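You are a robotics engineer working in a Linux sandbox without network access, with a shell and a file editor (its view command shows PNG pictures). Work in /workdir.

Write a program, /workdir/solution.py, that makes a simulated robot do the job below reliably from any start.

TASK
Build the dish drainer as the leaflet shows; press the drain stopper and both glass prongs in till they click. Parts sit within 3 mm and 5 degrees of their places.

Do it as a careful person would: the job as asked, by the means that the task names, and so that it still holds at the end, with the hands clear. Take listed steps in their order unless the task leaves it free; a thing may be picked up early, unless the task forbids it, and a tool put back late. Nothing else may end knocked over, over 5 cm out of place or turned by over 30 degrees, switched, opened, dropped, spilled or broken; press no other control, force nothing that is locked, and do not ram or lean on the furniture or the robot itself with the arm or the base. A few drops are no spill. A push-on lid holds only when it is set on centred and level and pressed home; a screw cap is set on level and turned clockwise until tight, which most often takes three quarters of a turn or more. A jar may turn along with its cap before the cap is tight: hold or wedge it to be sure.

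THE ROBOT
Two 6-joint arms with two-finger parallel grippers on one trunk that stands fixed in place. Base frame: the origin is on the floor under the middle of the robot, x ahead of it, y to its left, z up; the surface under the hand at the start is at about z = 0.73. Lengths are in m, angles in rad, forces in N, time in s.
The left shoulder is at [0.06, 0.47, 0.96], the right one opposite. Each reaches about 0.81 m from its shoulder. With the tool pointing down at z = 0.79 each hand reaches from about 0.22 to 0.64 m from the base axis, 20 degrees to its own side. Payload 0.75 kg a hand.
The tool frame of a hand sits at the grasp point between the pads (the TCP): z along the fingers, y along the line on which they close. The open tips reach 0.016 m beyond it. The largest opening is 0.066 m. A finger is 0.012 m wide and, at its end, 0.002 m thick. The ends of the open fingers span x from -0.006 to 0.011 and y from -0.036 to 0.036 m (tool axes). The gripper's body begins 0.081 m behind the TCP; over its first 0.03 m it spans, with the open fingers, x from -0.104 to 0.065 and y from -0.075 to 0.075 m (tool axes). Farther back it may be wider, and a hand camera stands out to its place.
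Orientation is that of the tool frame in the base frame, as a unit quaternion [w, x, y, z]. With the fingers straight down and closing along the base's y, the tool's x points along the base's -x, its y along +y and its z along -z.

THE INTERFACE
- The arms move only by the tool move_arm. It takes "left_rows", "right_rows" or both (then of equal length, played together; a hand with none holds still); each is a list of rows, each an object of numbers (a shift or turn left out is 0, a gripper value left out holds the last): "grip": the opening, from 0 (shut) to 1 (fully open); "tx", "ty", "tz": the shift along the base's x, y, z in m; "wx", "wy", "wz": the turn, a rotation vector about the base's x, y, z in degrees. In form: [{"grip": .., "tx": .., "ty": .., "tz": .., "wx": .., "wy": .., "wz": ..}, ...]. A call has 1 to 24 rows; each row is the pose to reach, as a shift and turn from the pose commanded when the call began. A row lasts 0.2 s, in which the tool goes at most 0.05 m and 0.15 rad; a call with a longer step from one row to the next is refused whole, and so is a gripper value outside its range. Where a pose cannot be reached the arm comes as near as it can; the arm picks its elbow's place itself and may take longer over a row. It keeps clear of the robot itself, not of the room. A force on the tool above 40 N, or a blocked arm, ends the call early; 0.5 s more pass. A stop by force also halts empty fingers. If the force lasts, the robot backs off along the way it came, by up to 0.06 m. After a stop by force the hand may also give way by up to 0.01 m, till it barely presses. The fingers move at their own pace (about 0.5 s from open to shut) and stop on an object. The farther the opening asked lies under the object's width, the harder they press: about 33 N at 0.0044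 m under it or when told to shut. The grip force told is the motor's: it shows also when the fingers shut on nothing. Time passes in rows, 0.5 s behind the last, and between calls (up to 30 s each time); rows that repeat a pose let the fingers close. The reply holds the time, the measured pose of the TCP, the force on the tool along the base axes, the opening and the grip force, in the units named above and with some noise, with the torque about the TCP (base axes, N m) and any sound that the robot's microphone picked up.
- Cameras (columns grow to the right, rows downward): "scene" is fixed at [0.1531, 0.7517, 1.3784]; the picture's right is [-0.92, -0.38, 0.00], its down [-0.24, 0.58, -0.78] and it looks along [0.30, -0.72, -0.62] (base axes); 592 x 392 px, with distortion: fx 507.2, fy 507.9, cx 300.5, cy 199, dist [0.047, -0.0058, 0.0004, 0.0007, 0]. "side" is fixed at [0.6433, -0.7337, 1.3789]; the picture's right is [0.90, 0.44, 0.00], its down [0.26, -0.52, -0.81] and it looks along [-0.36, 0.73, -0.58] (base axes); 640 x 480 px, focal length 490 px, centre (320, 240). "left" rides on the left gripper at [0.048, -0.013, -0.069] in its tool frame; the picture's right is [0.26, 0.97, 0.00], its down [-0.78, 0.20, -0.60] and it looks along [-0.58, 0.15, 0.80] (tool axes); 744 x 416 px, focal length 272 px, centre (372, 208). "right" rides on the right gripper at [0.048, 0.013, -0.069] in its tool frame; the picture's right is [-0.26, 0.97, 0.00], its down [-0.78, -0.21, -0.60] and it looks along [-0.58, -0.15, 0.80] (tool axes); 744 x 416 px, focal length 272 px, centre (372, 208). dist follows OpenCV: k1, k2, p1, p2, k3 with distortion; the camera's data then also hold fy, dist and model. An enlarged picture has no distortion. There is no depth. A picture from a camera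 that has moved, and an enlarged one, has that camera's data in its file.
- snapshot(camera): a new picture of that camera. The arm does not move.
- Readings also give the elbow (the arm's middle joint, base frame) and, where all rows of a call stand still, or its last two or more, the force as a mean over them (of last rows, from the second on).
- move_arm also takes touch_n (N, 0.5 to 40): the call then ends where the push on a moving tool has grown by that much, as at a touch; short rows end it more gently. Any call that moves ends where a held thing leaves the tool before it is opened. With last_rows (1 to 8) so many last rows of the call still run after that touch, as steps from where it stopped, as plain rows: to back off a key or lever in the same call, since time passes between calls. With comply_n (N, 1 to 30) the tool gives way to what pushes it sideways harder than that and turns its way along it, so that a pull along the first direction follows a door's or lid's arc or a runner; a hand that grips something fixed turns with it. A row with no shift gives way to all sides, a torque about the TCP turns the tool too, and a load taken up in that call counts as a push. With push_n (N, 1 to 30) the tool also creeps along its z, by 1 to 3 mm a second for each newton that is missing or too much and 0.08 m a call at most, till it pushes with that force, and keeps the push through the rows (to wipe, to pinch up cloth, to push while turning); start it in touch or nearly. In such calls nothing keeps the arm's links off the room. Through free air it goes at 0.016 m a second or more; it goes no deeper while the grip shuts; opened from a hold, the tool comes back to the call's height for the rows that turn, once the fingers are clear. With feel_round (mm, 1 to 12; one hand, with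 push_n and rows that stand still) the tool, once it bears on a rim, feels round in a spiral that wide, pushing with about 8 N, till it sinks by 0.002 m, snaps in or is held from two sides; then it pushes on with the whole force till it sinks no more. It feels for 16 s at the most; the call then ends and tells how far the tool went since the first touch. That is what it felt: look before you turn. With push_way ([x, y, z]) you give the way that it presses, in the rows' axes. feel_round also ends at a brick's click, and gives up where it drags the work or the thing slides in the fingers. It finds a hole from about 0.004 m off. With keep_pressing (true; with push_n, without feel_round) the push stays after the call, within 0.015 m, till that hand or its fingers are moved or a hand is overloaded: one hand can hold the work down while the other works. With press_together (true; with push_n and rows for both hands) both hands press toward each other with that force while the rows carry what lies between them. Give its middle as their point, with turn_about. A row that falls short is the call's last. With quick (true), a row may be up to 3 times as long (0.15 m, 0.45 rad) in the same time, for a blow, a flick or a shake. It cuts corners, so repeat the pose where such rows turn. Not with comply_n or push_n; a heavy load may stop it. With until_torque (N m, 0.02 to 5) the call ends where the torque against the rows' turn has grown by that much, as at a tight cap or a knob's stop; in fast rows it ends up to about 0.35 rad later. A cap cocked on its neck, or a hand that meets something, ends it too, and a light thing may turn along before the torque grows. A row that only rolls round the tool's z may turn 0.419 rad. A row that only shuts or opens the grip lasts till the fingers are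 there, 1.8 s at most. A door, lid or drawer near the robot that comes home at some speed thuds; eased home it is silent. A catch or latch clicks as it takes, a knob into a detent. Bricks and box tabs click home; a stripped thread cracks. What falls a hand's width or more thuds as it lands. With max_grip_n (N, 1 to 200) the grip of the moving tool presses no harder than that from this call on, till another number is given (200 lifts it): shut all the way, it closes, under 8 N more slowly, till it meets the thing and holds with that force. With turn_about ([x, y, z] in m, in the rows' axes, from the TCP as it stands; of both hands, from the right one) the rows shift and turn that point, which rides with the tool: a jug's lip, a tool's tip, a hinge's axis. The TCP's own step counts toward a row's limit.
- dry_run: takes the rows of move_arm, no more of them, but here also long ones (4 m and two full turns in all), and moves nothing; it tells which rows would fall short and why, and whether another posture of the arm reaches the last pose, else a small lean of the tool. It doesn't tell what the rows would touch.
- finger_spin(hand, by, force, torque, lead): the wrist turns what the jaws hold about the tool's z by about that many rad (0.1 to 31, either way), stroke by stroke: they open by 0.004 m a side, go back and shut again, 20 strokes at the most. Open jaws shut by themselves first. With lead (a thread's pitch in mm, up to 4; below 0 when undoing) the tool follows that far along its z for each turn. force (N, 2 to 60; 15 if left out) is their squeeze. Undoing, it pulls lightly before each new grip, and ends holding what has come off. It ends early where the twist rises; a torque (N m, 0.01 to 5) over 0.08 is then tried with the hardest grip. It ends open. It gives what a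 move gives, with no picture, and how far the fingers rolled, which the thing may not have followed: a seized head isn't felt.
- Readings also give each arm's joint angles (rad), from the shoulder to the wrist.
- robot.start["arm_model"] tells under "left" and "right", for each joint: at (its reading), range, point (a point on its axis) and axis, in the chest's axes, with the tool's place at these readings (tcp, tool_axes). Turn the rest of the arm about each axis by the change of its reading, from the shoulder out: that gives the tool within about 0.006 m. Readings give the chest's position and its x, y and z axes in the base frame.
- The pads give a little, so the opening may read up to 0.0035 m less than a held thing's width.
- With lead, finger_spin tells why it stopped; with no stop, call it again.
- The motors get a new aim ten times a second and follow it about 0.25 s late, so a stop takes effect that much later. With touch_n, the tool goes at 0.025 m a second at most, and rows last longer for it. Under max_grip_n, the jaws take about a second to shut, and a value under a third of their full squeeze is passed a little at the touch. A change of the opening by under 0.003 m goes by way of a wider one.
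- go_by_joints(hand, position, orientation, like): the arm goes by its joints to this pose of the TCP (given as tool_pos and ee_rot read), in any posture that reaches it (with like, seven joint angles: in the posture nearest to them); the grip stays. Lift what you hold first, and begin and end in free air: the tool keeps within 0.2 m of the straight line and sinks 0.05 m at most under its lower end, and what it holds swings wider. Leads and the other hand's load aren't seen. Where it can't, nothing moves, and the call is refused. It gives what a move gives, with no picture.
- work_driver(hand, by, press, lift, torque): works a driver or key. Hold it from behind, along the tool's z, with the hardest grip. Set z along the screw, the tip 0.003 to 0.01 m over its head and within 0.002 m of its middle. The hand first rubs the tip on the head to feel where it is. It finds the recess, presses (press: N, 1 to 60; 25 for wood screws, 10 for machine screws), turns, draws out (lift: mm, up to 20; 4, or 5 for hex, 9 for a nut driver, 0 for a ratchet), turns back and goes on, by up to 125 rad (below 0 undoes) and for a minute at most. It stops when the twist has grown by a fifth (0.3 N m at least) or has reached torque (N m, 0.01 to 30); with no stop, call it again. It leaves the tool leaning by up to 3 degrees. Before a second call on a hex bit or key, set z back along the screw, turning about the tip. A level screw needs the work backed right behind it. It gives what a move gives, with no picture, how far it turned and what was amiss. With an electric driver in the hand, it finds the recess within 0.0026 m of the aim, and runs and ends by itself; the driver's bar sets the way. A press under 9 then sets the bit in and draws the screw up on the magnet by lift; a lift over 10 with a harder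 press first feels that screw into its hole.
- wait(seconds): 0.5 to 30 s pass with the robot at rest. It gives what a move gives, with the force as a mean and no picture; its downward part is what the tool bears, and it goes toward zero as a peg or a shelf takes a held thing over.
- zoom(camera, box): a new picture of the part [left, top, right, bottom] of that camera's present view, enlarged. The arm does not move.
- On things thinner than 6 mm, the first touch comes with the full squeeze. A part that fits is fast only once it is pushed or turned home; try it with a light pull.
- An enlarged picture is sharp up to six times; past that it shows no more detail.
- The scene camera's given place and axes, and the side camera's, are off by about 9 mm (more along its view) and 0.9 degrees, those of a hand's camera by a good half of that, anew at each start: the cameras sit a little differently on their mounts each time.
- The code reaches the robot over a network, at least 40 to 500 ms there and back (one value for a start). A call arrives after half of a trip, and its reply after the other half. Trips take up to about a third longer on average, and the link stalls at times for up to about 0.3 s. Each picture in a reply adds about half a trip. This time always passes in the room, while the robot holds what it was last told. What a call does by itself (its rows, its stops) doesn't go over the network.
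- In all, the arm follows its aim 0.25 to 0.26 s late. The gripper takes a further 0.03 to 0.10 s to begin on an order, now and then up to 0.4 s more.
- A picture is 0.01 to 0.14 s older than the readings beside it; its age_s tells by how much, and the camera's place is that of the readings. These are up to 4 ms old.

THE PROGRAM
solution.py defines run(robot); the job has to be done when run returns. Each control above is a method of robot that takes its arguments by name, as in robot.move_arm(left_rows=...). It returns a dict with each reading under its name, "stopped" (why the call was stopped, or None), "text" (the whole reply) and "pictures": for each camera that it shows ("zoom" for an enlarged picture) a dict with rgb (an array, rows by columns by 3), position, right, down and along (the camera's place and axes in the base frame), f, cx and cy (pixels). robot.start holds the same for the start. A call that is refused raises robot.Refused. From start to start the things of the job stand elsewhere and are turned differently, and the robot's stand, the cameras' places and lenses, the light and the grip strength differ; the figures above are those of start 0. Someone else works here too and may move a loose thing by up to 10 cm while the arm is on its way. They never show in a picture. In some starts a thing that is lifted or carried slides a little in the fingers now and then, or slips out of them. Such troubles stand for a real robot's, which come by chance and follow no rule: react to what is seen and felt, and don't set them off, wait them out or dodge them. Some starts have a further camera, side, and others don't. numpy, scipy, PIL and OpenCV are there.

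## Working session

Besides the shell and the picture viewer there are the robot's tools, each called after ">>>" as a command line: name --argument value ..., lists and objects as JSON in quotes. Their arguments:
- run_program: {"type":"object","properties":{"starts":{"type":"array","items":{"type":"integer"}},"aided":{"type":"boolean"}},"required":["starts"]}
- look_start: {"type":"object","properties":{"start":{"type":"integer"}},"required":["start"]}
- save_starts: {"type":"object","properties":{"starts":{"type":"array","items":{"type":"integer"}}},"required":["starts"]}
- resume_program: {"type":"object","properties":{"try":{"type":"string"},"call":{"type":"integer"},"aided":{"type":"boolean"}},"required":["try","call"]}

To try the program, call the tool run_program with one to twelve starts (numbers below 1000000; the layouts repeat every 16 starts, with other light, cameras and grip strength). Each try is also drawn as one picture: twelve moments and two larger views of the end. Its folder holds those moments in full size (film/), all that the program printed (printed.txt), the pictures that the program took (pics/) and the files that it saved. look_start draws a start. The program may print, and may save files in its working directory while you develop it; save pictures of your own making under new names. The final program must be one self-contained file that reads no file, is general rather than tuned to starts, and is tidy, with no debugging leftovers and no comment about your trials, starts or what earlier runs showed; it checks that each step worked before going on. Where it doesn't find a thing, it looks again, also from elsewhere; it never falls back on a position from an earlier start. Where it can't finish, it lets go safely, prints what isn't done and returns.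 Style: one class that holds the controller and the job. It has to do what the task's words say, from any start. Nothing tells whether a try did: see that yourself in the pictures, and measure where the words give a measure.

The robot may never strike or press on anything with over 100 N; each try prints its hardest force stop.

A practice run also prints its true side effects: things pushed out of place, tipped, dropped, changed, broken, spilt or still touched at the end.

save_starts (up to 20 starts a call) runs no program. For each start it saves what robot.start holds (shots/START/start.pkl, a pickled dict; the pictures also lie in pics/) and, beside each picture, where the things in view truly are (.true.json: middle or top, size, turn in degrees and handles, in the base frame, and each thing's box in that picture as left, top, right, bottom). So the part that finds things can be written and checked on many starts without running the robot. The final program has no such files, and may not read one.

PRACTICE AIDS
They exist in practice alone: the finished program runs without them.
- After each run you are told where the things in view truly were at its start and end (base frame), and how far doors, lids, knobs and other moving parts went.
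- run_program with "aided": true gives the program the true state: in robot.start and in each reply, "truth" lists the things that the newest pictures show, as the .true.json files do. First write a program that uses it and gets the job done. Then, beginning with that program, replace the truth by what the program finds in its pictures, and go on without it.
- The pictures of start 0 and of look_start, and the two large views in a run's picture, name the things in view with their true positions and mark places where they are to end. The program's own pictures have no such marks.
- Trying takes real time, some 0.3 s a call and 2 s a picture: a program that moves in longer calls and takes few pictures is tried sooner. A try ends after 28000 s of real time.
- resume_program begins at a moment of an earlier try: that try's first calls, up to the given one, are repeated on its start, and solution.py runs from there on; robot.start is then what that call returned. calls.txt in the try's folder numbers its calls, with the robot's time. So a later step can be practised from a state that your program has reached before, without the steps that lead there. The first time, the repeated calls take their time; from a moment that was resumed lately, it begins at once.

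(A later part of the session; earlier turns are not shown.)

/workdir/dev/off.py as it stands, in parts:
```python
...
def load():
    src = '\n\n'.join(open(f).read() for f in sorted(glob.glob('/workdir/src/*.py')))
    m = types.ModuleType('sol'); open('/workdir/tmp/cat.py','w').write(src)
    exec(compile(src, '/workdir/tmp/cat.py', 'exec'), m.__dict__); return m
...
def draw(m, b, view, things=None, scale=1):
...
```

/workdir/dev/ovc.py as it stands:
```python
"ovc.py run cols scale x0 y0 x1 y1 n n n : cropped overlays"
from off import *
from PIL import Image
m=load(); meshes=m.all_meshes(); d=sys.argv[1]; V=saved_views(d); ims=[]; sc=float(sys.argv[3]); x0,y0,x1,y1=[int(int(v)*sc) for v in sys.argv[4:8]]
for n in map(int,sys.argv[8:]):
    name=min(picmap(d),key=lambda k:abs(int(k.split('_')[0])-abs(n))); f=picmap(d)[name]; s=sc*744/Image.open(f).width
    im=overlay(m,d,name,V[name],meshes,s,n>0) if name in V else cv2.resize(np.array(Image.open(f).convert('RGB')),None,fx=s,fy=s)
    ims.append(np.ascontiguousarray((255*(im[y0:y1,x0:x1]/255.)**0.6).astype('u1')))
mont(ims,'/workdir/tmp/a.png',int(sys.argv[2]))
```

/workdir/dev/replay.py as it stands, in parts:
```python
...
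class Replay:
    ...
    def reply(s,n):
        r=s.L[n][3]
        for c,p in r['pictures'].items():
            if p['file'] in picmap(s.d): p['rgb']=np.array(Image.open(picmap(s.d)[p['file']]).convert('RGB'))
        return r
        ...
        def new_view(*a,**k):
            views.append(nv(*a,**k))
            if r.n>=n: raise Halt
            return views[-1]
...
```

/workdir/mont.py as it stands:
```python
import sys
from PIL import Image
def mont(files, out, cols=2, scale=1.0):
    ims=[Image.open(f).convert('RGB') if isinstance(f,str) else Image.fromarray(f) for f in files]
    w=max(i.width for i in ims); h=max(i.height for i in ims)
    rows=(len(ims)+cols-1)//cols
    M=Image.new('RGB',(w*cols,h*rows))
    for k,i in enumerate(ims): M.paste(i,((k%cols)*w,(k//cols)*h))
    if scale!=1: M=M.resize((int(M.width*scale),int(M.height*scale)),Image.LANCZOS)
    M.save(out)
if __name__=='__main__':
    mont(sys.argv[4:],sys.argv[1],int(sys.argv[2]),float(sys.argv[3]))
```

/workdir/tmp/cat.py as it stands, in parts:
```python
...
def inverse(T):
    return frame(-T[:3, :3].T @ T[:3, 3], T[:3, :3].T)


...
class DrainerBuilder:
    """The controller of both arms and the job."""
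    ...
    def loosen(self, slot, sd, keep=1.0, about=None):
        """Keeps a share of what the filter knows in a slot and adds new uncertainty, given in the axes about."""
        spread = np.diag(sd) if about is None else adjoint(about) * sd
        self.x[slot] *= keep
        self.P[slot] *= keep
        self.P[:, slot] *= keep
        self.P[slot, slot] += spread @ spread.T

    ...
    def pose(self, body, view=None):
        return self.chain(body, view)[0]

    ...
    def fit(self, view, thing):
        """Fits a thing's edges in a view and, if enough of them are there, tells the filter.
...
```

```bash
cd /workdir/runs; f=021_start26/log.txt; awk -v f=$f '/PICK/{s=1; line=$0; last=""} s&&/steer/{last=last " | " $4 " " $5 " " $6 " F" $NF} s&&/ grip /{print line, last, $NF; s=0; h=1} h&&/held/{print "      ", $0; h=0}' $f | sed 's/\]\[[-0-9.]*//g' | cut -c1-200 | head -24
```

```text
12 12s PICK stopper R10/0 real 38  | [-1.3 -0.8 -1.7 F5] | [-0.9 -0.0 -0.1 F6] 0.0124
       23 32s   held  sth:0.61/173 inhand [-0.5 0.0 0.1 0.0 -0.0] err [1.8 0.4 -0.1] tilt 0.4/0
51 68s PICK rail L25/0 real 129  | [-1.0 1.3 -0.5 F5] | [0.7 -1.7 2.7 F12] | [0.5 -1.7 2.8 F12] 0.023
       63 88s   held  raf:0.78/381 inhand [-0.3 3.2 -0.7 0.5 0.2] err [0.2 3.9 -0.3] tilt 0.4/0
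121 186s PICK rail L35/60 real 339  | [-0.2 -0.2 0.1 F5] | [0.7 0.5 2.2 F9] 0.023
       133 205s   held  raf:0.67/188 inhand [0.3 2.7 -0.3 0.5 -0.4] err [-2.9 -0.0 0.0] tilt 0.6/0
171 271s PICK rail L35/60 real 499  | [0.6 0.3 -1.1 F7] | [1.3 0.3 2.1 F11] 0.023
       184 298s   held  raf:0.76/193 inhand [-0.2 2.5 -0.4 0.2 -0.6] err [-3.4 0.3 -0.3] tilt 0.3/0
221 360s PICK rail L35/60 real 649  | [-0.9 0.8 -0.2 F5] | [-0.0 0.4 1.8 F7] 0.023
       234 388s   held  raf:0.75/188 inhand [0.5 2.2 -0.7 0.9 -0.7] err [-3.5 0.5 0.1] tilt 0.7/0
270 448s PICK rail L35/60 real 795  | [0.0 0.4 -0.0 F6] | [1.3 -0.4 1.8 F9] 0.023
       283 476s   held  raf:0.75/198 inhand [-0.2 2.7 -0.5 0.5 -0.1] err [-3.4 0.7 -0.9] tilt 0.2/0
322 540s PICK rail L35/60 real 939  0.0661
344 597s PICK rail L35/60 real 1013  | [0.5 -0.4 -0.7 F6] | [2.1 1.0 2.0 F9] 0.023
       356 619s   held  raf:0.74/188 inhand [0.1 2.5 -0.9 0.5 -0.1] err [-4.2 1.6 -0.4] tilt 0.5/0
397 686s PICK rail R20/0 real 1152  | [0.4 0.5 -0.1 F-8] | [-0.4 -1.3 0.1 F5] 0.023
       409 710s   held  rah:0.82/392 inhand [-0.1 -0.1 -0.8 0.4 0.3] err [-3.7 -0.3 0.8] tilt 1.1/0
442 759s PICK rail R25/0 real 1264  | [0.4 0.8 1.7 F-7] | [0.4 0.2 2.2 F-7] 0.023
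       457 788s   held [0.2 -1.2 107.0 -0.3 0.2] rah:0.77/379 raf:0.72/245 inhand [-0.5 0.0 0.2 -0.3 -0.4] err [-1.6 0.2 -1.0] tilt 0.5/0
```

```bash
cd /workdir/runs/021_start26; ls film | head -20; python3 - <<'E'
import pickle
f=open('log.pkl','rb')
while True:
    x=pickle.load(f)
    if x[0]!='view' and x[1]==103:
        print(x[3]['text']); break
E
```

```text
00_0s.png
01_27s.png
02_63s.png
03_98s.png
04_143s.png
05_193s.png
06_269s.png
07_341s.png
08_471s.png
09_583s.png
10_759s.png
11_814s.png
time_s: 148.7
left_tool_pos: [0.4741, 0.108, 0.7535]
left_ee_rot: [-0.001, 0.697, 0.717, -0.002]
left_force: [-18.5, 18.1, 12.5]
left_moment: [-0.07, -0.46, -0.01]
left_grip_width: 0.0158
left_grip_force: 0.0
left_joint angles: [0.717, 0.962, 0.0, 1.056, 0.005, 1.127, -0.829]
left_elbow: [0.2711, 0.2861, 1.0831]
right_tool_pos: [0.3612, -0.4197, 1.0425]
right_ee_rot: [0.014, -0.005, 1.0, -0.009]
right_force: [7.2, 1.3, -0.5]
right_moment: [-0.08, -0.18, -0.03]
right_grip_width: 0.0661
right_grip_force: 0.1
right_joint angles: [0.18, -0.19, 0.0, 1.841, -0.023, 1.468, 0.171]
right_elbow: [0.061, -0.47, 1.2658]
left joints allow a turn about the tool's z of: [2.094, -3.84]
chest position: [-0.0001, 0.0, 0.96]
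chest axes: [[1.0, 0.0, 0.0002], [0.0, 1.0, -0.0001], [-0.0002, 0.0001, 1.0]]
```

```bash
cd /workdir/dev; cat off.py; cat ../src/b_vis.py | sed -n 1,110p; ls ../shots | tr '\n' ' '
```

```text
"offline helpers"
import sys, glob, json, pickle, time, types
sys.path.insert(0, '/workdir')
import numpy as np, cv2
from mont import mont
def load():
    src = '\n\n'.join(open(f).read() for f in sorted(glob.glob('/workdir/src/*.py')))
    m = types.ModuleType('sol'); open('/workdir/tmp/cat.py','w').write(src)
    exec(compile(src, '/workdir/tmp/cat.py', 'exec'), m.__dict__); return m
def truths(S):
    out = {}
    for f in glob.glob(f'/workdir/shots/{S%16}/pics/*.true.json'):
        for t in json.load(open(f))['things']: out[(t['name'], tuple(t['centre']))] = t
    return list(out.values())
NAME = {'base':'drainer base','rail':'drainer rail','hoop':'plate hoop','cup':'cutlery cup','divider':'cup divider','prong':'glass prong','stopper':'drain stopper'}
def draw(m, b, view, things=None, scale=1):
    im = np.clip(view.image,0,255).astype(np.uint8)
    im = cv2.resize(im, None, fx=scale, fy=scale, interpolation=cv2.INTER_CUBIC)
    for t in things or b.located() + [view.fingers]:
        M = m.inverse(b.pose(view.camera, view)) @ b.pose(t, view)
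        p = m.contour(view, t.mesh, M, *b.scene(view))
        if p is None: continue
        for (u, v), e in zip(p.uv, p.either):
            x, y = int(round((u+.5)*scale-.5)), int(round((v+.5)*scale-.5))
            im[y, x] = (0,255,255) if e else (255,0,0)
    return im
def readlog(d):
    f=open(f'/workdir/runs/{d}/log.pkl','rb'); out=[]
    while True:
        try: out.append(pickle.load(f))
        except Exception: return out
def saved_views(d):
    return {x[2]:x[3] for x in readlog(d) if x[0]=='view'}
def as_view(m, d, name, v, meshes):
    from PIL import Image
    view=types.SimpleNamespace(image=np.array(Image.open(picmap(d)[name]).convert('RGB')).astype('f4'),f=v['f'],centre=v['centre'],size=v['size'])
    scene=[(meshes[k],M) for k,M,_ in v['things']]+[(m.finger_mesh(o),M) for o,M in v['fingers']]
    return view,scene
def overlay(m, d, name, v, meshes, scale=1, marks=True):
    view,scene=as_view(m,d,name,v,meshes)
    im=view.image*min(2.5,200/np.percentile(view.image,95))
    im=cv2.resize(np.clip(im,0,255).astype(np.uint8),None,fx=scale,fy=scale,interpolation=cv2.INTER_CUBIC if scale>1 else cv2.INTER_AREA)
    for model,M in scene if marks else []:
        p=m.contour(view,model,M,scene,v['W'][:3,2])
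        if p is None: continue
        for (u,w),e in zip(p.uv,p.either): im[int(round((w+.5)*scale-.5)),int(round((u+.5)*scale-.5))]=(0,255,255) if e else (255,0,0)
    cv2.putText(im,name,(3,12),0,.45,(255,255,0)); return im
import os, functools
@functools.lru_cache(None)
def picmap(d):
    mine=[p['file'] for x in readlog(d) if x[0]!='view' and x[1]>0 for p in x[3]['pictures'].values()]
    theirs=sorted((f for f in glob.glob(f'/workdir/runs/{d}/pics/*.png') if not os.path.basename(f).startswith('000')),key=lambda f:int(os.path.basename(f).split('_')[0]))
    return dict(zip(mine,theirs),**{f'000_{c}.png':f'/workdir/runs/{d}/pics/000_{c}.png' for c in ('left','right')})
# ---------------------------------------------------------------- pictures

def camera_pose(picture):
    u, _, v = np.linalg.svd(np.array([picture['right'], picture['down'], picture['along']]).T)
    return frame(picture['position'], u @ v)


def project(view, X):
    return view.centre + view.f * X[..., :2] / np.maximum(X[..., 2:], 1e-4)


def pixel_of(view, X):
    """Rows and columns of points in camera axes, held to the picture's border."""
    uv = np.clip(project(view, X) + 0.5, 0, view.size - 1).astype(int)
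    return uv[..., 1], uv[..., 0]


def outside(V, low, high):
    """One bit for each side of a viewing pyramid that a point lies beyond."""
    return np.c_[V[:, :2] < low * V[:, 2:], V[:, :2] > high * V[:, 2:]] @ [1, 2, 4, 8]


def facing(view, scene, up, uv):
    """The scene's faces that turn toward the camera near the pixels uv, with their expected colours."""
    low, high = (uv.min(0) - 8 - view.centre) / view.f, (uv.max(0) + 8 - view.centre) / view.f
    corners, colours = [np.zeros((0, 3, 3))], []
    for model, M in scene:
        if np.bitwise_and.reduce(outside(carry(M, model.corners), low, high)):
            continue
        V, N = carry(M, model.V), model.N @ M[:3, :3].T
        keep = ((N * V[model.F[:, 0]]).sum(1) < 0) & (np.bitwise_and.reduce(outside(V, low, high)[model.F], 1) == 0)
        colour = model.colour[keep]
        colour[:, :3] *= 0.62 + 0.38 * np.maximum(N[keep] @ up, -0.3)[:, None]
        corners.append(V[model.F[keep]])
        colours.append(colour)
    tri = np.concatenate(corners)
    planes = np.cross(tri, np.roll(tri, -1, 1))
    pixels, behind = project(view, tri), (tri[:, :, 2] < MM).any(1)[:, None]
    return Record(planes=planes, volume=(planes[:, 0] * tri[:, 2]).sum(1), colour=np.vstack(colours + [PAINT['table']]),
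                  low=np.where(behind, -1e4, pixels.min(1)).T.astype('f4', order='C'),
                  high=np.where(behind, 1e4, pixels.max(1)).T.astype('f4', order='C'))


def cast(view, faces, uv):
    """Expected colour and depth at the pixels uv."""
    u, v = uv.T.astype('f4')[:, :, None]
    i, j = np.nonzero((u >= faces.low[0]) & (u <= faces.high[0]) & (v >= faces.low[1]) & (v <= faces.high[1]))
    rays = np.c_[(uv - view.centre) / view.f, np.ones(len(uv))]
    sides = np.einsum('ikj,ij->ik', faces.planes[j], rays[i])
    hit = (sides <= 0).all(1)
    i, j = i[hit], j[hit]
    z = faces.volume[j] / np.minimum(sides[hit].sum(1), -1e-18)
    order = np.argsort(-z)
    face, depth = np.full(len(uv), -1), np.full(len(uv), 9.0)
    face[i[order]], depth[i[order]] = j[order], z[order]
    return faces.colour[face], depth


def contour(view, model, M, scene, up, aside=1.5, most=450):
    """Visible edge points of a model at pose M in camera axes, or None where too few show."""
    V = carry(M, model.V)
    front = (((model.N @ M[:3, :3].T) * V[model.F[:, 0]]).sum(1) < 0)[model.pairs]
    code = outside(V, -view.centre / view.f, (view.size - view.centre) / view.f)[model.edges]
    edges = model.edges[((front[:, 0] != front[:, 1]) | (model.sharp & front[:, 0])) & (code[:, 0] & code[:, 1] == 0)]
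    A, D = V[edges[:, 0]], V[edges[:, 1]] - V[edges[:, 0]]
    length = np.r_[0, np.cumsum(view.f * norm(np.cross(D, A)) / norm(A + D / 2) ** 2)]
    s = np.arange(1, length[-1], np.clip(length[-1] / 300, 1.5, 4))
    k = np.searchsorted(length, s) - 1
    X, D = A[k] + ((s - length[k]) / np.diff(length)[k])[:, None] * D[k], D[k]
    uv = project(view, X)
    keep = np.flatnonzero((X[:, 2] > 0.01) & (uv > 3).all(1) & (uv < view.size - 4).all(1))
    if len(keep) < 12:
        return None
    keep = keep[np.linspace(0, len(keep) - 1, min(most, len(keep))).astype(int)]
    faces = facing(view, scene, up, uv[keep])
    keep = keep[cast(view, faces, uv[keep])[1] > X[keep, 2] - 0.6 * MM]
    X, uv, normal = X[keep], uv[keep], np.cross(X[keep], D[keep])[:, :2]
    normal /= norm(normal)[:, None]
    a, b = cast(view, faces, uv + aside * normal)[0], cast(view, faces, uv - aside * normal)[0]
    contrast = np.log((a[:, :3] + 10) / (b[:, :3] + 10))
    light = contrast.mean(1, keepdims=True)
    either = (a[:, 3] != b[:, 3]) & (np.abs(light[:, 0]) < 0.5) & (norm(contrast - light) < 0.2)
    keep = either | (norm(contrast) > 0.12)
    if keep.sum() < 12:
        return None
    # Shadows make slight steps in brightness unreliable, so a change of hue counts in their stead.
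    doubt = np.clip(3 * norm(contrast - light), 0, 0.6)[:, None]
    tint = np.where(either[:, None], 1.0, light - np.clip(light, -doubt, doubt) + 4 * (contrast - light))
    tint *= (1 + 0.7 * doubt) / np.maximum(norm(tint), 1e-9)[:, None]
    X, normal = X[keep], normal[keep]
    slope = np.c_[normal, -(normal * X[:, :2]).sum(1) / X[:, 2]] * (view.f / X[:, 2:]) @ M[:3, :3]
    return Record(uv=uv[keep], normal=normal, tint=tint[keep], either=either[keep], depth=X[:, 2],
                  J=np.c_[slope, np.cross(carry(inverse(M), X), slope)])


def edges_across(view, points, reach):
    """Offsets and merits of the strongest edges of the expected colouring across each contour point."""
    pitch = max(1.0, reach / 18)
    image = view.image if pitch < 1.3 else cv2.GaussianBlur(view.image, (0, 0), 0.45 * pitch)
    s = np.arange(-int(reach / pitch) - 3, int(reach / pitch) + 4) * pitch
    line = points.uv[:, None] + s[:, None] * points.normal[:, None]
    along = (points.normal[:, ::-1] * [pitch, -pitch])[:, None]
    P = np.mean([cv2.remap(image, (line + k * along).astype('f4'), None, cv2.INTER_LINEAR,
                           borderMode=cv2.BORDER_REPLICATE) for k in (-1.5, 0, 1.5)], 0)
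    G = P[:, 3:-1] - P[:, 1:-3] + 0.4 * (P[:, 4:] - P[:, :-4])
    R = (G / ((P[:, 4:] + P[:, :-4]) / 2 + 10) * points.tint[:, None]).sum(2)
    R[points.either] = np.abs(R[points.either])
    tops = np.where((R[:, 1:-1] >= R[:, :-2]) & (R[:, 1:-1] > R[:, 2:]), R[:, 1:-1], 0)
    i, j = np.arange(len(R))[:, None], np.argsort(-tops, 1)[:, :4]
    before, peak, after = ((G[i, j + k] * G[i, j + 1]).sum(2) for k in range(3))
0 1 10 11 12 13 14 15 2 3 4 5 6 7 8 9 
```

```bash
cd /workdir/dev; cat > t34.py <<'E'
from replay import *
m=load()
runs=sys.argv[1:]
for d in runs:
    r=Replay(d,0); out=[]
    for k in (0,1):
        res=[]
        for mode in (0,1,2):
            b=m.DrainerBuilder(r); arm=b.arms[k]
            v=b.new_view(arm,r.start['pictures'][arm.name],8)
            s=b.fit(v,v.fingers)
            for it in range(0 if mode==0 else 3):
                b.loosen(arm.camera.slot,np.r_[[2e-3]*3,[0.002 if mode==1 else 0.02]*3]); s=b.fit(v,v.fingers)
            x=b.x[arm.camera.slot]; res.append('%.2f/%d [%5.1f %5.1f %5.1f|%5.2f %5.2f %5.2f]'%(*s,*(x[:3]*1e3),*np.degrees(x[3:])))
        print(d[4:],arm.name[0],*res)
E
python3 t34.py 021_start26 021_start25 021_start24 021_start20 021_start18 021_start16 020_start17 020_start19 020_start21 020_start23 020_start11
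```

```text
start26 l 0.82/182 [  2.5   8.0  -6.5|-0.18 -0.51  0.27] 0.82/182 [  2.9   8.1  -6.7|-0.17 -0.74  0.26] 0.83/183 [  3.1   8.1  -6.7|-0.14 -0.84  0.26]
start26 r 0.90/187 [  0.3  -0.5  -8.6| 0.15  0.05  0.16] 0.90/187 [  0.2  -0.5  -8.6| 0.17  0.08  0.16] 0.90/187 [  0.2  -0.4  -8.6| 0.18  0.09  0.16]
start25 l 0.87/196 [  0.4   3.5   3.3|-0.03  0.40  0.13] 0.88/194 [  0.2   3.5   3.3|-0.02  0.51  0.14] 0.88/194 [  0.1   3.5   3.3|-0.02  0.54  0.14]
start25 r 0.90/191 [  0.2  -1.0  -0.9|-0.01 -0.48 -0.24] 0.90/189 [  0.5  -1.0  -0.9|-0.01 -0.65 -0.25] 0.90/190 [  0.7  -1.1  -0.8|-0.04 -0.73 -0.24]
start24 l 0.88/189 [ -0.7  -2.1  -0.3| 0.32  0.13 -0.29] 0.88/189 [ -0.8  -2.0  -0.3| 0.36  0.21 -0.29] 0.89/190 [ -0.8  -2.0  -0.2| 0.35  0.23 -0.30]
start24 r 0.88/192 [  0.3  -3.7   4.4| 0.15 -0.23 -0.59] 0.88/193 [  0.4  -3.6   4.4| 0.19 -0.33 -0.62] 0.88/193 [  0.5  -3.6   4.4| 0.21 -0.37 -0.62]
start20 l 0.90/194 [  0.7  -0.6   3.3| 0.00  0.30 -0.17] 0.90/196 [  0.5  -0.6   3.3|-0.01  0.40 -0.17] 0.90/196 [  0.5  -0.6   3.3|-0.02  0.43 -0.17]
start20 r 0.90/182 [ -4.8   2.9 -11.5| 0.08  0.05 -0.06] 0.90/183 [ -4.9   3.0 -11.5| 0.12  0.13 -0.08] 0.90/183 [ -5.0   3.0 -11.5| 0.13  0.17 -0.08]
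start18 l 0.90/194 [  5.0   1.1   6.6| 0.50 -0.04  0.16] 0.90/195 [  5.1   1.3   6.6| 0.59 -0.08  0.17] 0.90/195 [  5.1   1.3   6.6| 0.60 -0.10  0.18]
start18 r 0.88/184 [  1.8  -0.7 -10.0| 0.11 -0.38  0.42] 0.87/183 [  2.1  -0.7  -9.9| 0.10 -0.56  0.45] 0.88/183 [  2.2  -0.8  -9.9| 0.09 -0.63  0.45]
start16 l 0.86/184 [  1.9   3.3  -5.3|-0.24  0.17  0.29] 0.86/185 [  1.8   3.2  -5.3|-0.28  0.22  0.29] 0.86/185 [  1.8   3.2  -5.3|-0.29  0.23  0.30]
start16 r 0.88/200 [  1.8   1.3   5.7|-0.41 -0.09  0.12] 0.88/199 [  1.9   1.2   5.8|-0.47 -0.14  0.13] 0.88/199 [  1.9   1.2   5.8|-0.47 -0.16  0.13]
start17 l 0.87/186 [ -0.2   3.5  -0.7| 0.36  0.66 -0.41] 0.87/186 [ -0.5   3.6  -0.7| 0.43  0.83 -0.41] 0.87/185 [ -0.6   3.6  -0.7| 0.43  0.87 -0.41]
start17 r 0.88/178 [  2.5   6.9  -6.5|-0.15  0.10  0.15] 0.87/178 [  2.5   6.9  -6.5|-0.15  0.12  0.16] 0.88/178 [  2.5   6.9  -6.5|-0.14  0.12  0.15]
start19 l 0.89/183 [  0.4   0.7  -5.8| 0.03  0.41 -0.11] 0.89/183 [  0.2   0.6  -5.8| 0.02  0.56 -0.12] 0.89/182 [  0.1   0.6  -5.8| 0.02  0.61 -0.12]
start19 r 0.90/188 [ -0.2  -1.2  -2.2|-0.02  0.10  0.45] 0.90/188 [ -0.3  -1.3  -2.2|-0.04  0.13  0.47] 0.90/186 [ -0.3  -1.3  -2.2|-0.05  0.14  0.48]
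start21 l 0.88/187 [ -0.6  -4.7  -2.3|-0.17 -0.04 -0.04] 0.88/187 [ -0.6  -4.7  -2.3|-0.21 -0.03 -0.06] 0.88/186 [ -0.6  -4.7  -2.3|-0.22 -0.04 -0.06]
start21 r 0.89/195 [  2.3  -0.5   1.8| 0.25  0.02 -0.41] 0.89/195 [  2.2  -0.4   1.8| 0.31  0.04 -0.42] 0.89/194 [  2.2  -0.4   1.8| 0.32  0.04 -0.43]
start23 l 0.83/197 [  1.0   4.1   5.1|-0.17  0.44 -0.25] 0.84/199 [  0.9   4.0   5.1|-0.22  0.57 -0.26] 0.83/198 [  0.8   4.0   5.1|-0.23  0.60 -0.26]
start23 r 0.89/181 [ -4.8  -2.0  -4.7| 0.21 -0.51 -0.03] 0.89/183 [ -4.5  -2.0  -4.7| 0.23 -0.68 -0.03] 0.90/183 [ -4.4  -2.0  -4.7| 0.23 -0.75 -0.03]
start11 l 0.90/183 [  4.1   0.9 -14.1| 0.04  0.35  0.06] 0.90/184 [  3.9   1.0 -14.2| 0.04  0.45  0.06] 0.90/184 [  3.8   0.9 -14.2| 0.04  0.50  0.06]
start11 r 0.89/194 [ -2.4   8.0   4.5|-0.43 -0.06  0.28] 0.88/195 [ -2.4   7.9   4.5|-0.48 -0.06  0.30] 0.89/196 [ -2.4   7.9   4.5|-0.49 -0.06  0.30]
```

```bash
cd /workdir/dev; sed -i 's/\*\*0.6).astype/**0.75).astype/' ovc.py; python3 - <<'E'
import re
s=open('off.py').read()
s=s.replace("for (u,w),e in zip(p.uv,p.either): im[int(round((w+.5)*scale-.5)),int(round((u+.5)*scale-.5))]=(0,255,255) if e else (255,0,0)","for (u,w),e in zip(p.uv,p.either):\n            y,x=int(round((w+.5)*scale-.5)),int(round((u+.5)*scale-.5)); k=1+(scale>=2); im[y:y+k,x:x+k]=(0,255,255) if e else (255,0,0)")
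open('off.py','w').write(s)
E
python3 ovc.py 021_start26 1 2 0 60 744 330 0 63 111
```

```text
(no output)
```

View /workdir/tmp/a.png

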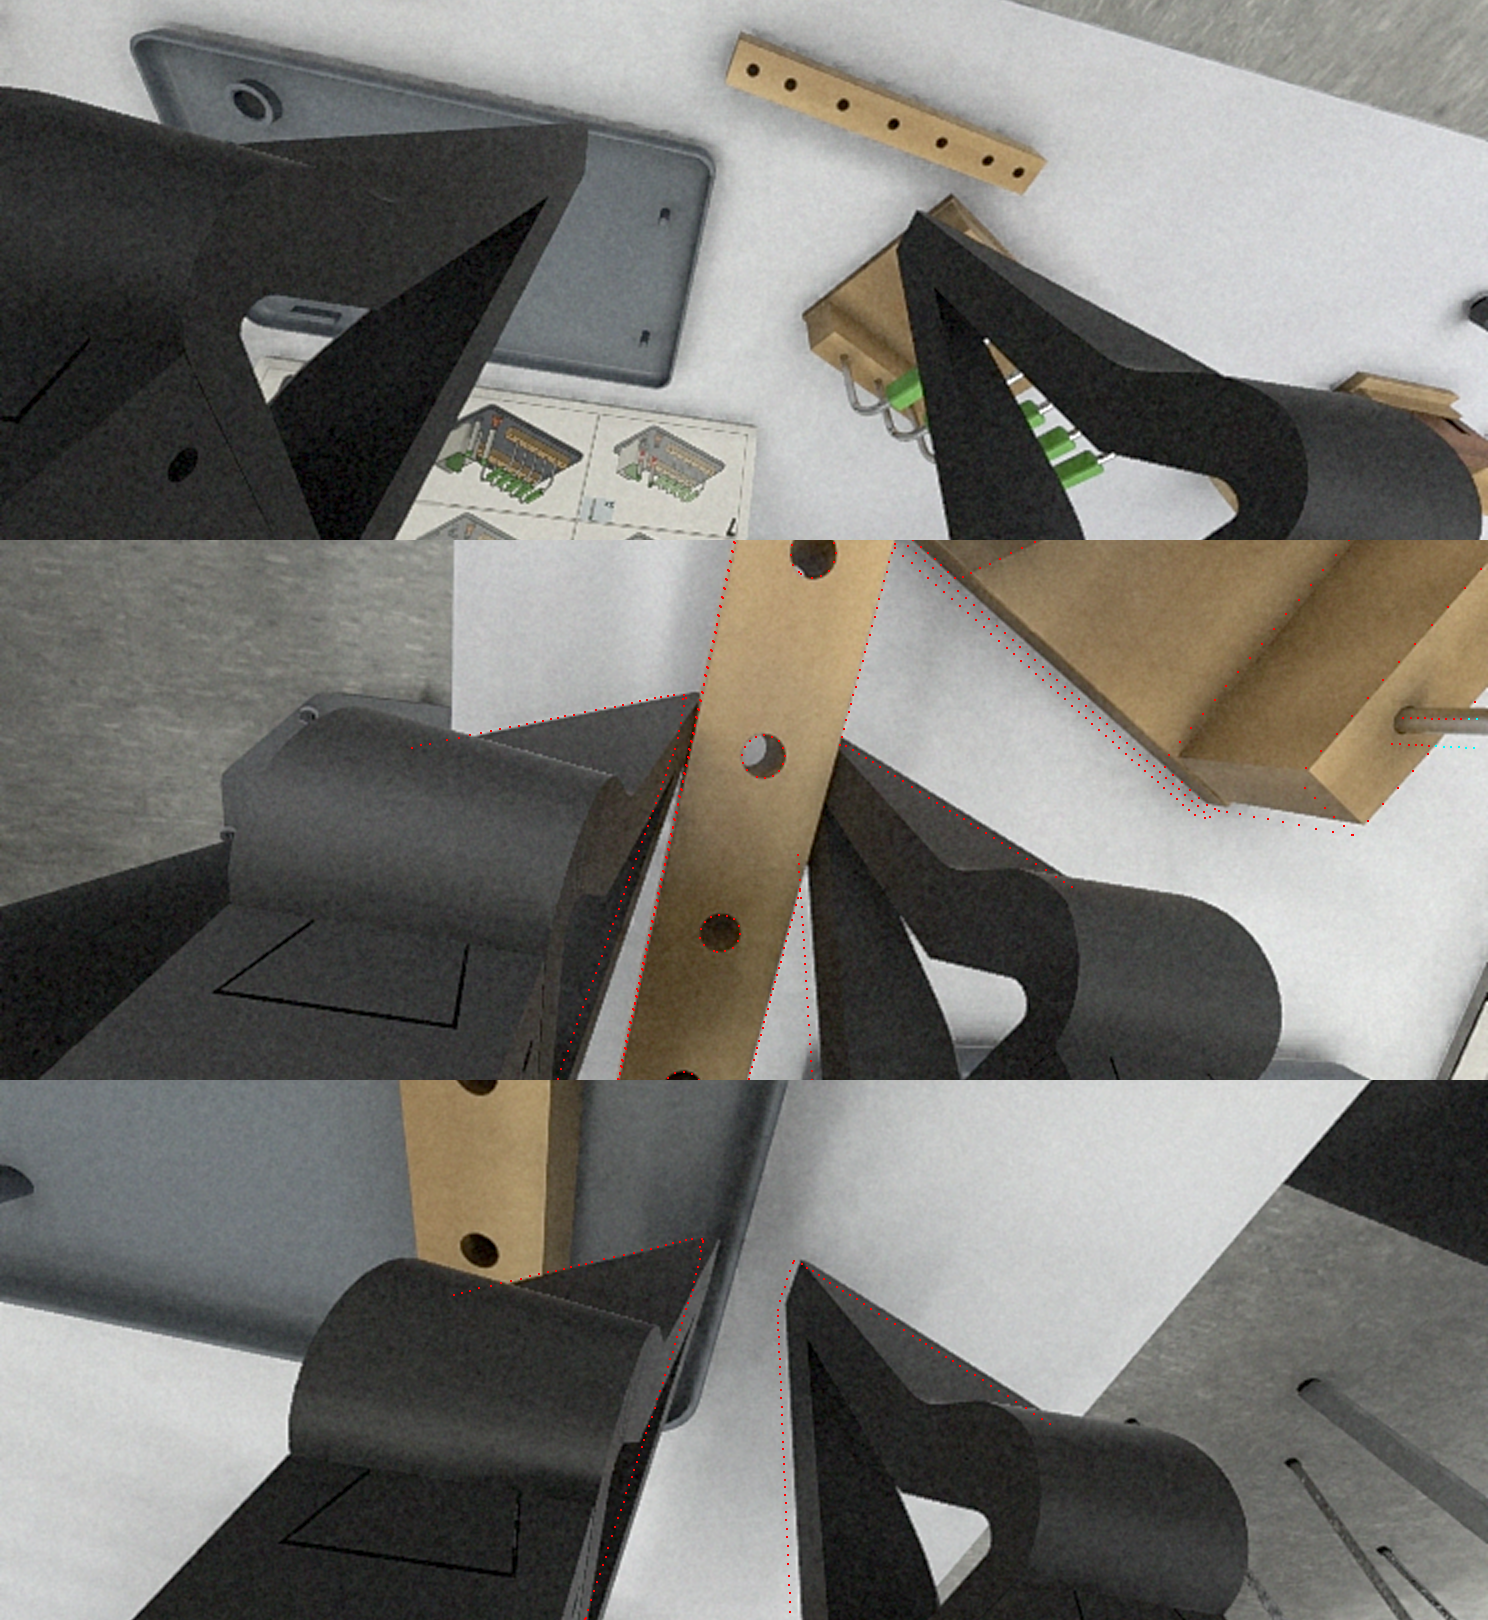

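```bash
cd /workdir/dev; cat > t35.py <<'E'
from replay import *
m=load()
for d in sys.argv[1:]:
    r=Replay(d,0)
    for k in (0,1):
        b=m.DrainerBuilder(r); arm=b.arms[k]
        v=b.new_view(arm,r.start['pictures'][arm.name],8); b.fit(v,v.fingers); x0,P0=b.x.copy(),b.P.copy()
        M0=m.inverse(b.pose(arm))@b.pose(arm.camera)
        seen={}; op=None
        for n,x in enumerate(r.L[:330]):
            op=x[3].get(arm.name+'_grip_width',op)
            if n and arm.name in x[3]['pictures'] and len(seen.setdefault(round(op*200),[]))<2:
                rep=r.reply(n); arm.opening=op; b.x,b.P=x0.copy(),P0.copy()
                v=b.new_view(arm,rep['pictures'][arm.name])
                b.loosen(arm.camera.slot,np.r_[[1.5e-3]*3,[0.0]*3]); s=b.fit(v,v.fingers)
                M=m.inverse(b.pose(arm))@b.pose(arm.camera)
                seen[round(op*200)].append('%.0f:%s'%(op*1e3,np.round((M-M0)[:3,3]*1e3,1)))
        print(d[4:],arm.name[0],*[s for key in sorted(seen) for s in seen[key][:1]])
E
python3 t35.py 021_start26 021_start25 021_start24 021_start20 021_start18 021_start16 020_start17  020_start23 020_start11
```

```text
start26 l 16:[ 1.3 -2.3 -4.9] 23:[ 1.6 -2.4 -5.5] 38:[-0.  -0.8 -0.5] 66:[ 0.1  0.2 -0. ]
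start26 r 12:[-0.9 -0.6  1.6] 36:[-0.2 -0.1  0.1] 66:[-0. -0. -0.]
start25 l 11:[-1.2  0.4  2.6] 23:[-0.6  0.1  1.3] 38:[-0.1  0.   0.1] 66:[-0.  -0.1  0.1]
start25 r 12:[-0.8 -0.3  1.5] 16:[-0.4 -0.2  0.4] 36:[-0.2  0.   0.1] 66:[-0.   0.2  0. ]
start24 l 11:[-1.1  0.6  2. ] 16:[-0.2  0.3 -0. ] 23:[-0.5  0.3  0.6] 38:[-0.   0.  -0.3] 66:[-0.1 -0.1  0.1]
start24 r 13:[-0.3 -0.3  0.3] 36:[-0.2  0.  -0. ] 66:[-0.1  0.2 -0. ]
start20 l 11:[-0.6  0.3  1.1] 16:[-0.2  0.1  0.1] 23:[-0.4  0.1  0.6] 38:[ 0.  -0.  -0.2] 66:[-0.  -0.1  0. ]
start20 r 13:[-0.4 -0.3  0.3] 36:[-0.3 -0.1  0.2] 66:[-0.  -0.2 -0. ]
start18 l 11:[-0.4  0.2  0.5] 15:[-0.5  0.2  0.6] 23:[-0.1  0.1  0. ] 38:[-0.1  0.1  0.2] 66:[-0.   0.  -0.1]
start18 r 13:[-0.6 -0.5  0.8] 23:[-0.5 -0.2  0.7] 36:[-0.2  0.1  0.2] 38:[-0.2 -0.   0.2] 66:[-0.1  0.2  0.1]
start16 l 11:[-1.6  0.8  3.7] 16:[-0.1  0.2  0.2] 23:[-0.6  0.1  1.2] 38:[-0.3  0.2  0.7] 66:[ 0.  -0.1  0.2]
start16 r 12:[-0.7 -0.4  1.7] 36:[-0.2 -0.   0.4] 66:[-0.   0.   0.1]
start17 l 11:[-1.   0.3  2.1] 16:[-2.2  0.9  5.3] 23:[-0.3  0.   0.4] 38:[-0.2 -0.   0.2] 66:[-0.1 -0.2  0.2]
start17 r 12:[-0.5 -0.3  1.1] 13:[-0.5 -0.3  1. ] 36:[-0.1 -0.   0. ] 66:[ 0. -0. -0.]
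start23 l 11:[-0.5  0.1  1.1] 16:[-0.2 -0.   0.2] 23:[-0.3 -0.1  0.7] 38:[-0.1 -0.1  0.1] 66:[-0.  -0.1  0. ]
start23 r 12:[-0.7 -0.2  1. ] 23:[-0.5 -0.1  0.8] 36:[-0.2  0.  -0.1] 38:[-0.2  0.1  0.1] 66:[-0.   0.1  0. ]
start11 l 11:[-0.7  0.3  1.1] 16:[-0.4  0.2  0.4] 23:[-0.3 -0.1  0.6] 38:[-0.2 -0.   0.2] 66:[-0.  -0.1  0.1]
start11 r 12:[-0.4 -0.2  0.7] 36:[-0.1 -0.   0. ] 66:[0.  0.  0.1]
```

```bash
cd /workdir/dev; cat > t36.py <<'E'
from replay import *
m=load()
d=sys.argv[1]; k=int(sys.argv[2]); ims=[]
r=Replay(d,0)
for z in (-18,-12,-6,0,6,12):
    b=m.DrainerBuilder(r); arm=b.arms[k]
    v=b.new_view(arm,r.start['pictures'][arm.name],8)
    b.loosen(arm.camera.slot,b.MOUNT_SD*[1,1,0.4,1,1,1],keep=0); b.x[arm.camera.slot.start+2]=z*1e-3
    s=b.fit(v,v.fingers)
    x=b.x[arm.camera.slot]; print(z,'%.2f/%d [%5.1f %5.1f %5.1f|%5.2f %5.2f %5.2f]'%(*s,*(x[:3]*1e3),*np.degrees(x[3:])))
    if z in (-12,0):
        v.image=255*(v.image/255)**0.6; ims.append(draw(m,b,v,scale=2)[100:])
mont(ims,'/workdir/tmp/a.png',1)
E
sed -i 's/            im\[y, x\] = (0,255,255) if e else (255,0,0)/            im[y:y+1+(scale>1), x:x+1+(scale>1)] = (0,255,255) if e else (255,0,0)/' off.py; python3 t36.py 021_start26 0
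```

```text
-18 0.86/180 [ -0.9  10.0 -14.5|-0.23  0.13 -0.46]
-12 0.86/180 [ -0.9   9.9 -14.5|-0.25  0.13 -0.47]
-6 0.86/180 [ -0.9   9.9 -14.4|-0.25  0.15 -0.47]
0 0.82/182 [  2.5   8.0  -6.5|-0.19 -0.51  0.27]
6 0.82/182 [  2.5   7.9  -6.4|-0.22 -0.50  0.27]
12 0.69/196 [ -2.3   3.5   5.3|-0.08  0.37 -0.72]
```

View /workdir/tmp/a.png

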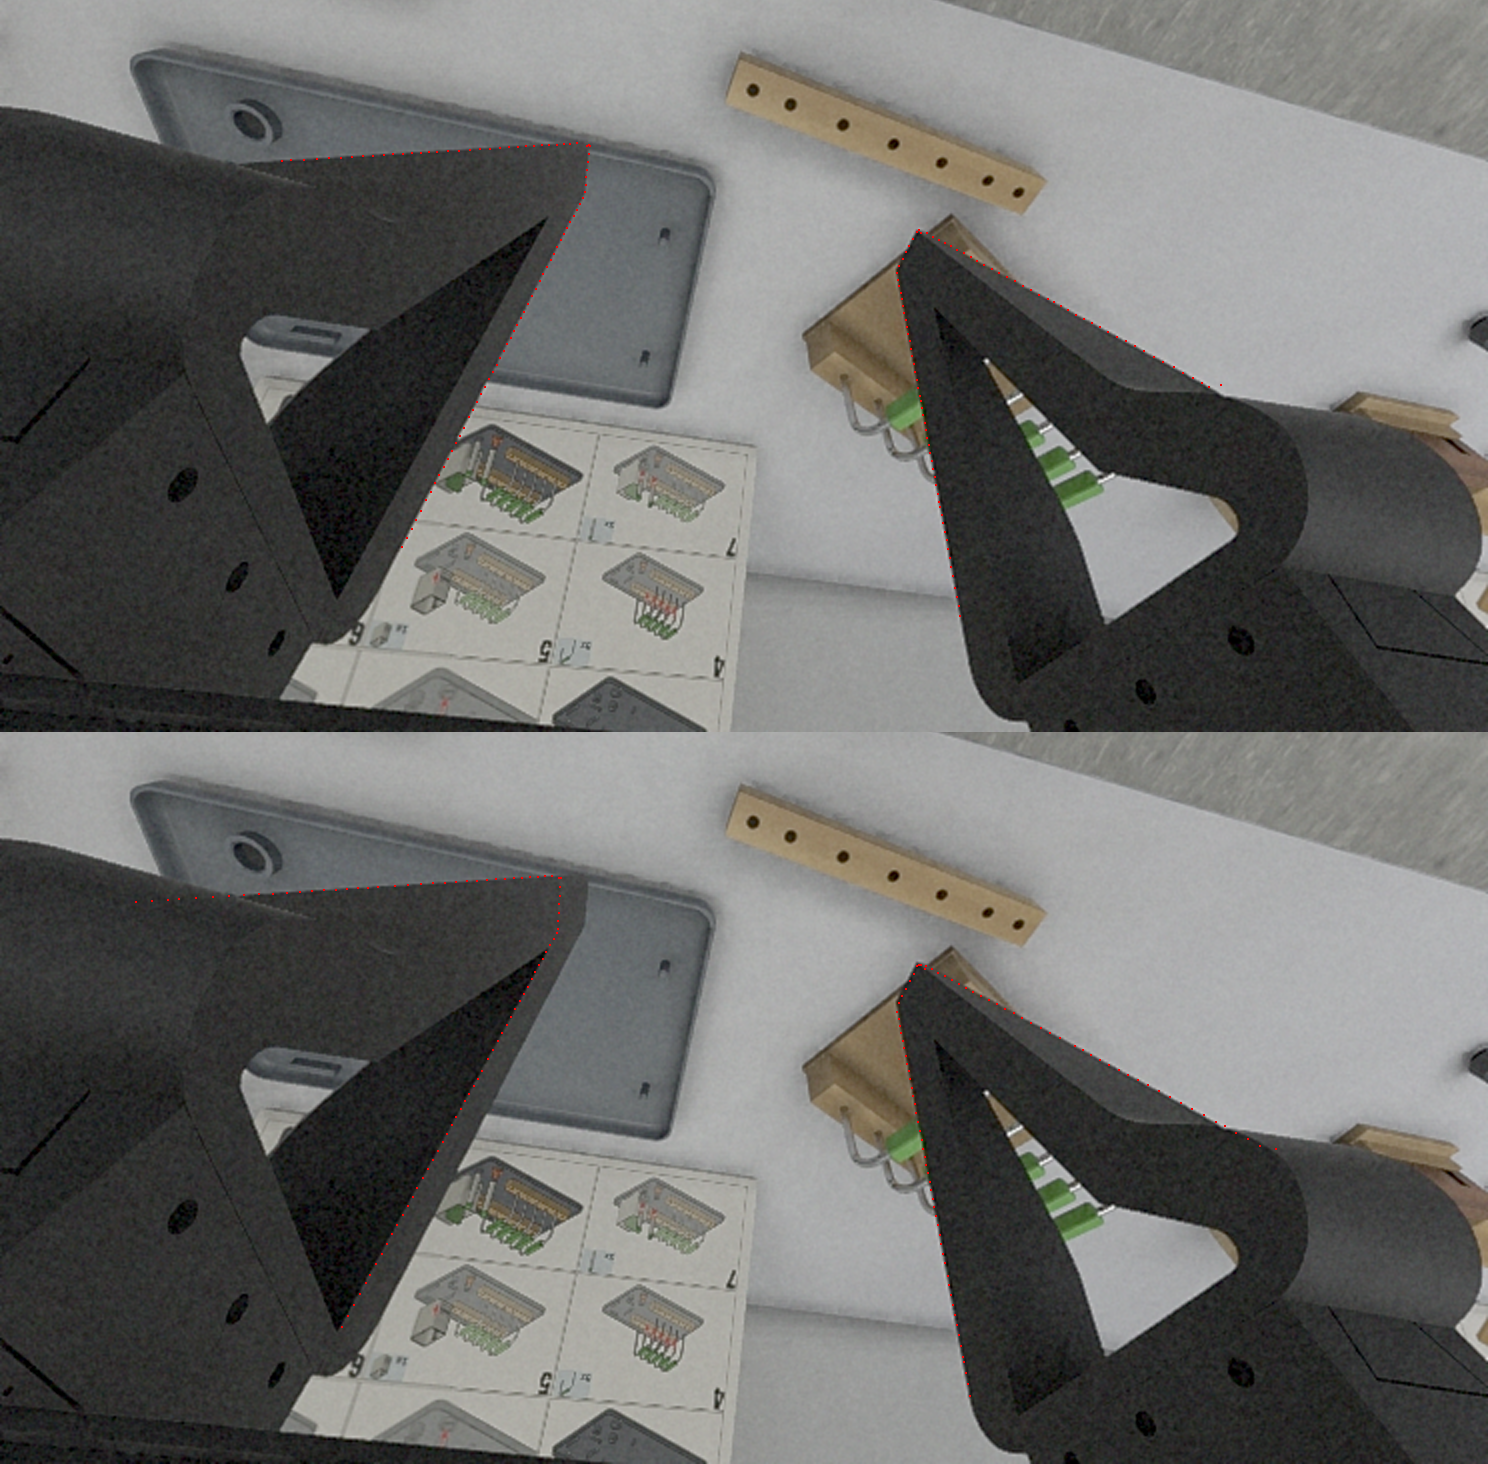

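```bash
cd /workdir/dev; sed -n 110,130p ../src/b_vis.py; cat ed.py
```

```text
    before, peak, after = ((G[i, j + k] * G[i, j + 1]).sum(2) for k in range(3))
    fine = np.clip(0.5 * (after - before) / np.maximum(2 * peak - before - after, 1e-3), -1, 1)
    height = np.maximum(tops[i, j], 0)
    merit = height ** 2 / (height ** 2 + 0.13 ** 2) * np.sqrt(height / (height[:, :1] + 1e-6))
    return s[j + 3] + fine * pitch, merit


def match(offsets, merit, expected, width):
    """For each contour point, the edge offset near the expected one and the trust in it."""
    share = merit * np.exp(-0.5 * ((offsets - expected[:, None]) / width[:, None]) ** 2)
    total = share.sum(1) + 1e-9
    return (share * offsets).sum(1) / total, (share * merit).sum(1) / (total + 0.1)


# The paints that show in each layer of colour_layers.
LAYERS = [['wood'], ['green'], ['orange'], ['tray', 'floor', 'inner'], ['rim']]
CELL = 0.004
GRID = np.stack(np.meshgrid(np.arange(0.12, 0.85, CELL), np.arange(-0.68, 0.68, CELL), indexing='ij'), -1)


def colour_layers(view, hidden):
import glob
def sub(old, new, count=1):
    hits=[f for f in glob.glob('/workdir/src/*.py')+['/workdir/dev/wrap.py'] if old in open(f).read()]
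    assert len(hits)==1, (hits, old[:60])
    s=open(hits[0]).read(); assert count==0 or s.count(old)==count, (s.count(old), old[:60])
    open(hits[0],'w').write(s.replace(old,new))
def method(name, new):
    "replace a method (or function) of the solution"
    import re
    for f in glob.glob('/workdir/src/*.py'):
        s=open(f).read()
        mm=re.search(r'^( *)def %s\(.*?(?=^\1(?:def |# -----)|^\S|\Z)'%name, s, re.S|re.M) if ('    def %s('%name) in s else re.search(r'^()def %s\(.*?\n(?=\S|\Z)'%name, s, re.S|re.M)
        if mm:
            tail='' if not new.strip() else '\n\n' if mm.group(1) else '\n\n\n'
            open(f,'w').write(s[:mm.start()]+new.strip('\n')+tail+s[mm.end():]); return
    raise KeyError(name)
```

>>> save_starts --starts '[100,101,102,103,104,105,106,107,108,109,110,111,112,113,114,115,116,117,118,119]'

```text
shots/100: start.pkl, pics/000_scene.true.json, pics/000_right.true.json, pics/000_left.true.json, pics/000_side.true.json
shots/101: start.pkl, pics/000_scene.true.json, pics/000_right.true.json, pics/000_left.true.json, pics/000_side.true.json
shots/102: start.pkl, pics/000_scene.true.json, pics/000_right.true.json, pics/000_left.true.json, pics/000_side.true.json
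shots/103: start.pkl, pics/000_scene.true.json, pics/000_right.true.json, pics/000_left.true.json, pics/000_side.true.json
shots/104: start.pkl, pics/000_scene.true.json, pics/000_right.true.json, pics/000_left.true.json, pics/000_side.true.json
shots/105: start.pkl, pics/000_scene.true.json, pics/000_right.true.json, pics/000_left.true.json, pics/000_side.true.json
shots/106: start.pkl, pics/000_scene.true.json, pics/000_right.true.json, pics/000_left.true.json, pics/000_side.true.json
shots/107: start.pkl, pics/000_scene.true.json, pics/000_right.true.json, pics/000_left.true.json, pics/000_side.true.json
shots/108: start.pkl, pics/000_scene.true.json, pics/000_right.true.json, pics/000_left.true.json, pics/000_side.true.json
shots/109: start.pkl, pics/000_scene.true.json, pics/000_right.true.json, pics/000_left.true.json, pics/000_side.true.json
shots/110: start.pkl, pics/000_scene.true.json, pics/000_right.true.json, pics/000_left.true.json, pics/000_side.true.json
shots/111: start.pkl, pics/000_scene.true.json, pics/000_right.true.json, pics/000_left.true.json, pics/000_side.true.json
shots/112: start.pkl, pics/000_scene.true.json, pics/000_right.true.json, pics/000_left.true.json, pics/000_side.true.json
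shots/113: start.pkl, pics/000_scene.true.json, pics/000_right.true.json, pics/000_left.true.json, pics/000_side.true.json
shots/114: start.pkl, pics/000_scene.true.json, pics/000_right.true.json, pics/000_left.true.json, pics/000_side.true.json
shots/115: start.pkl, pics/000_scene.true.json, pics/000_right.true.json, pics/000_left.true.json, pics/000_side.true.json
shots/116: start.pkl, pics/000_scene.true.json, pics/000_right.true.json, pics/000_left.true.json, pics/000_side.true.json
shots/117: start.pkl, pics/000_scene.true.json, pics/000_right.true.json, pics/000_left.true.json, pics/000_side.true.json
shots/118: start.pkl, pics/000_scene.true.json, pics/000_right.true.json, pics/000_left.true.json, pics/000_side.true.json
shots/119: start.pkl, pics/000_scene.true.json, pics/000_right.true.json, pics/000_left.true.json, pics/000_side.true.json
```

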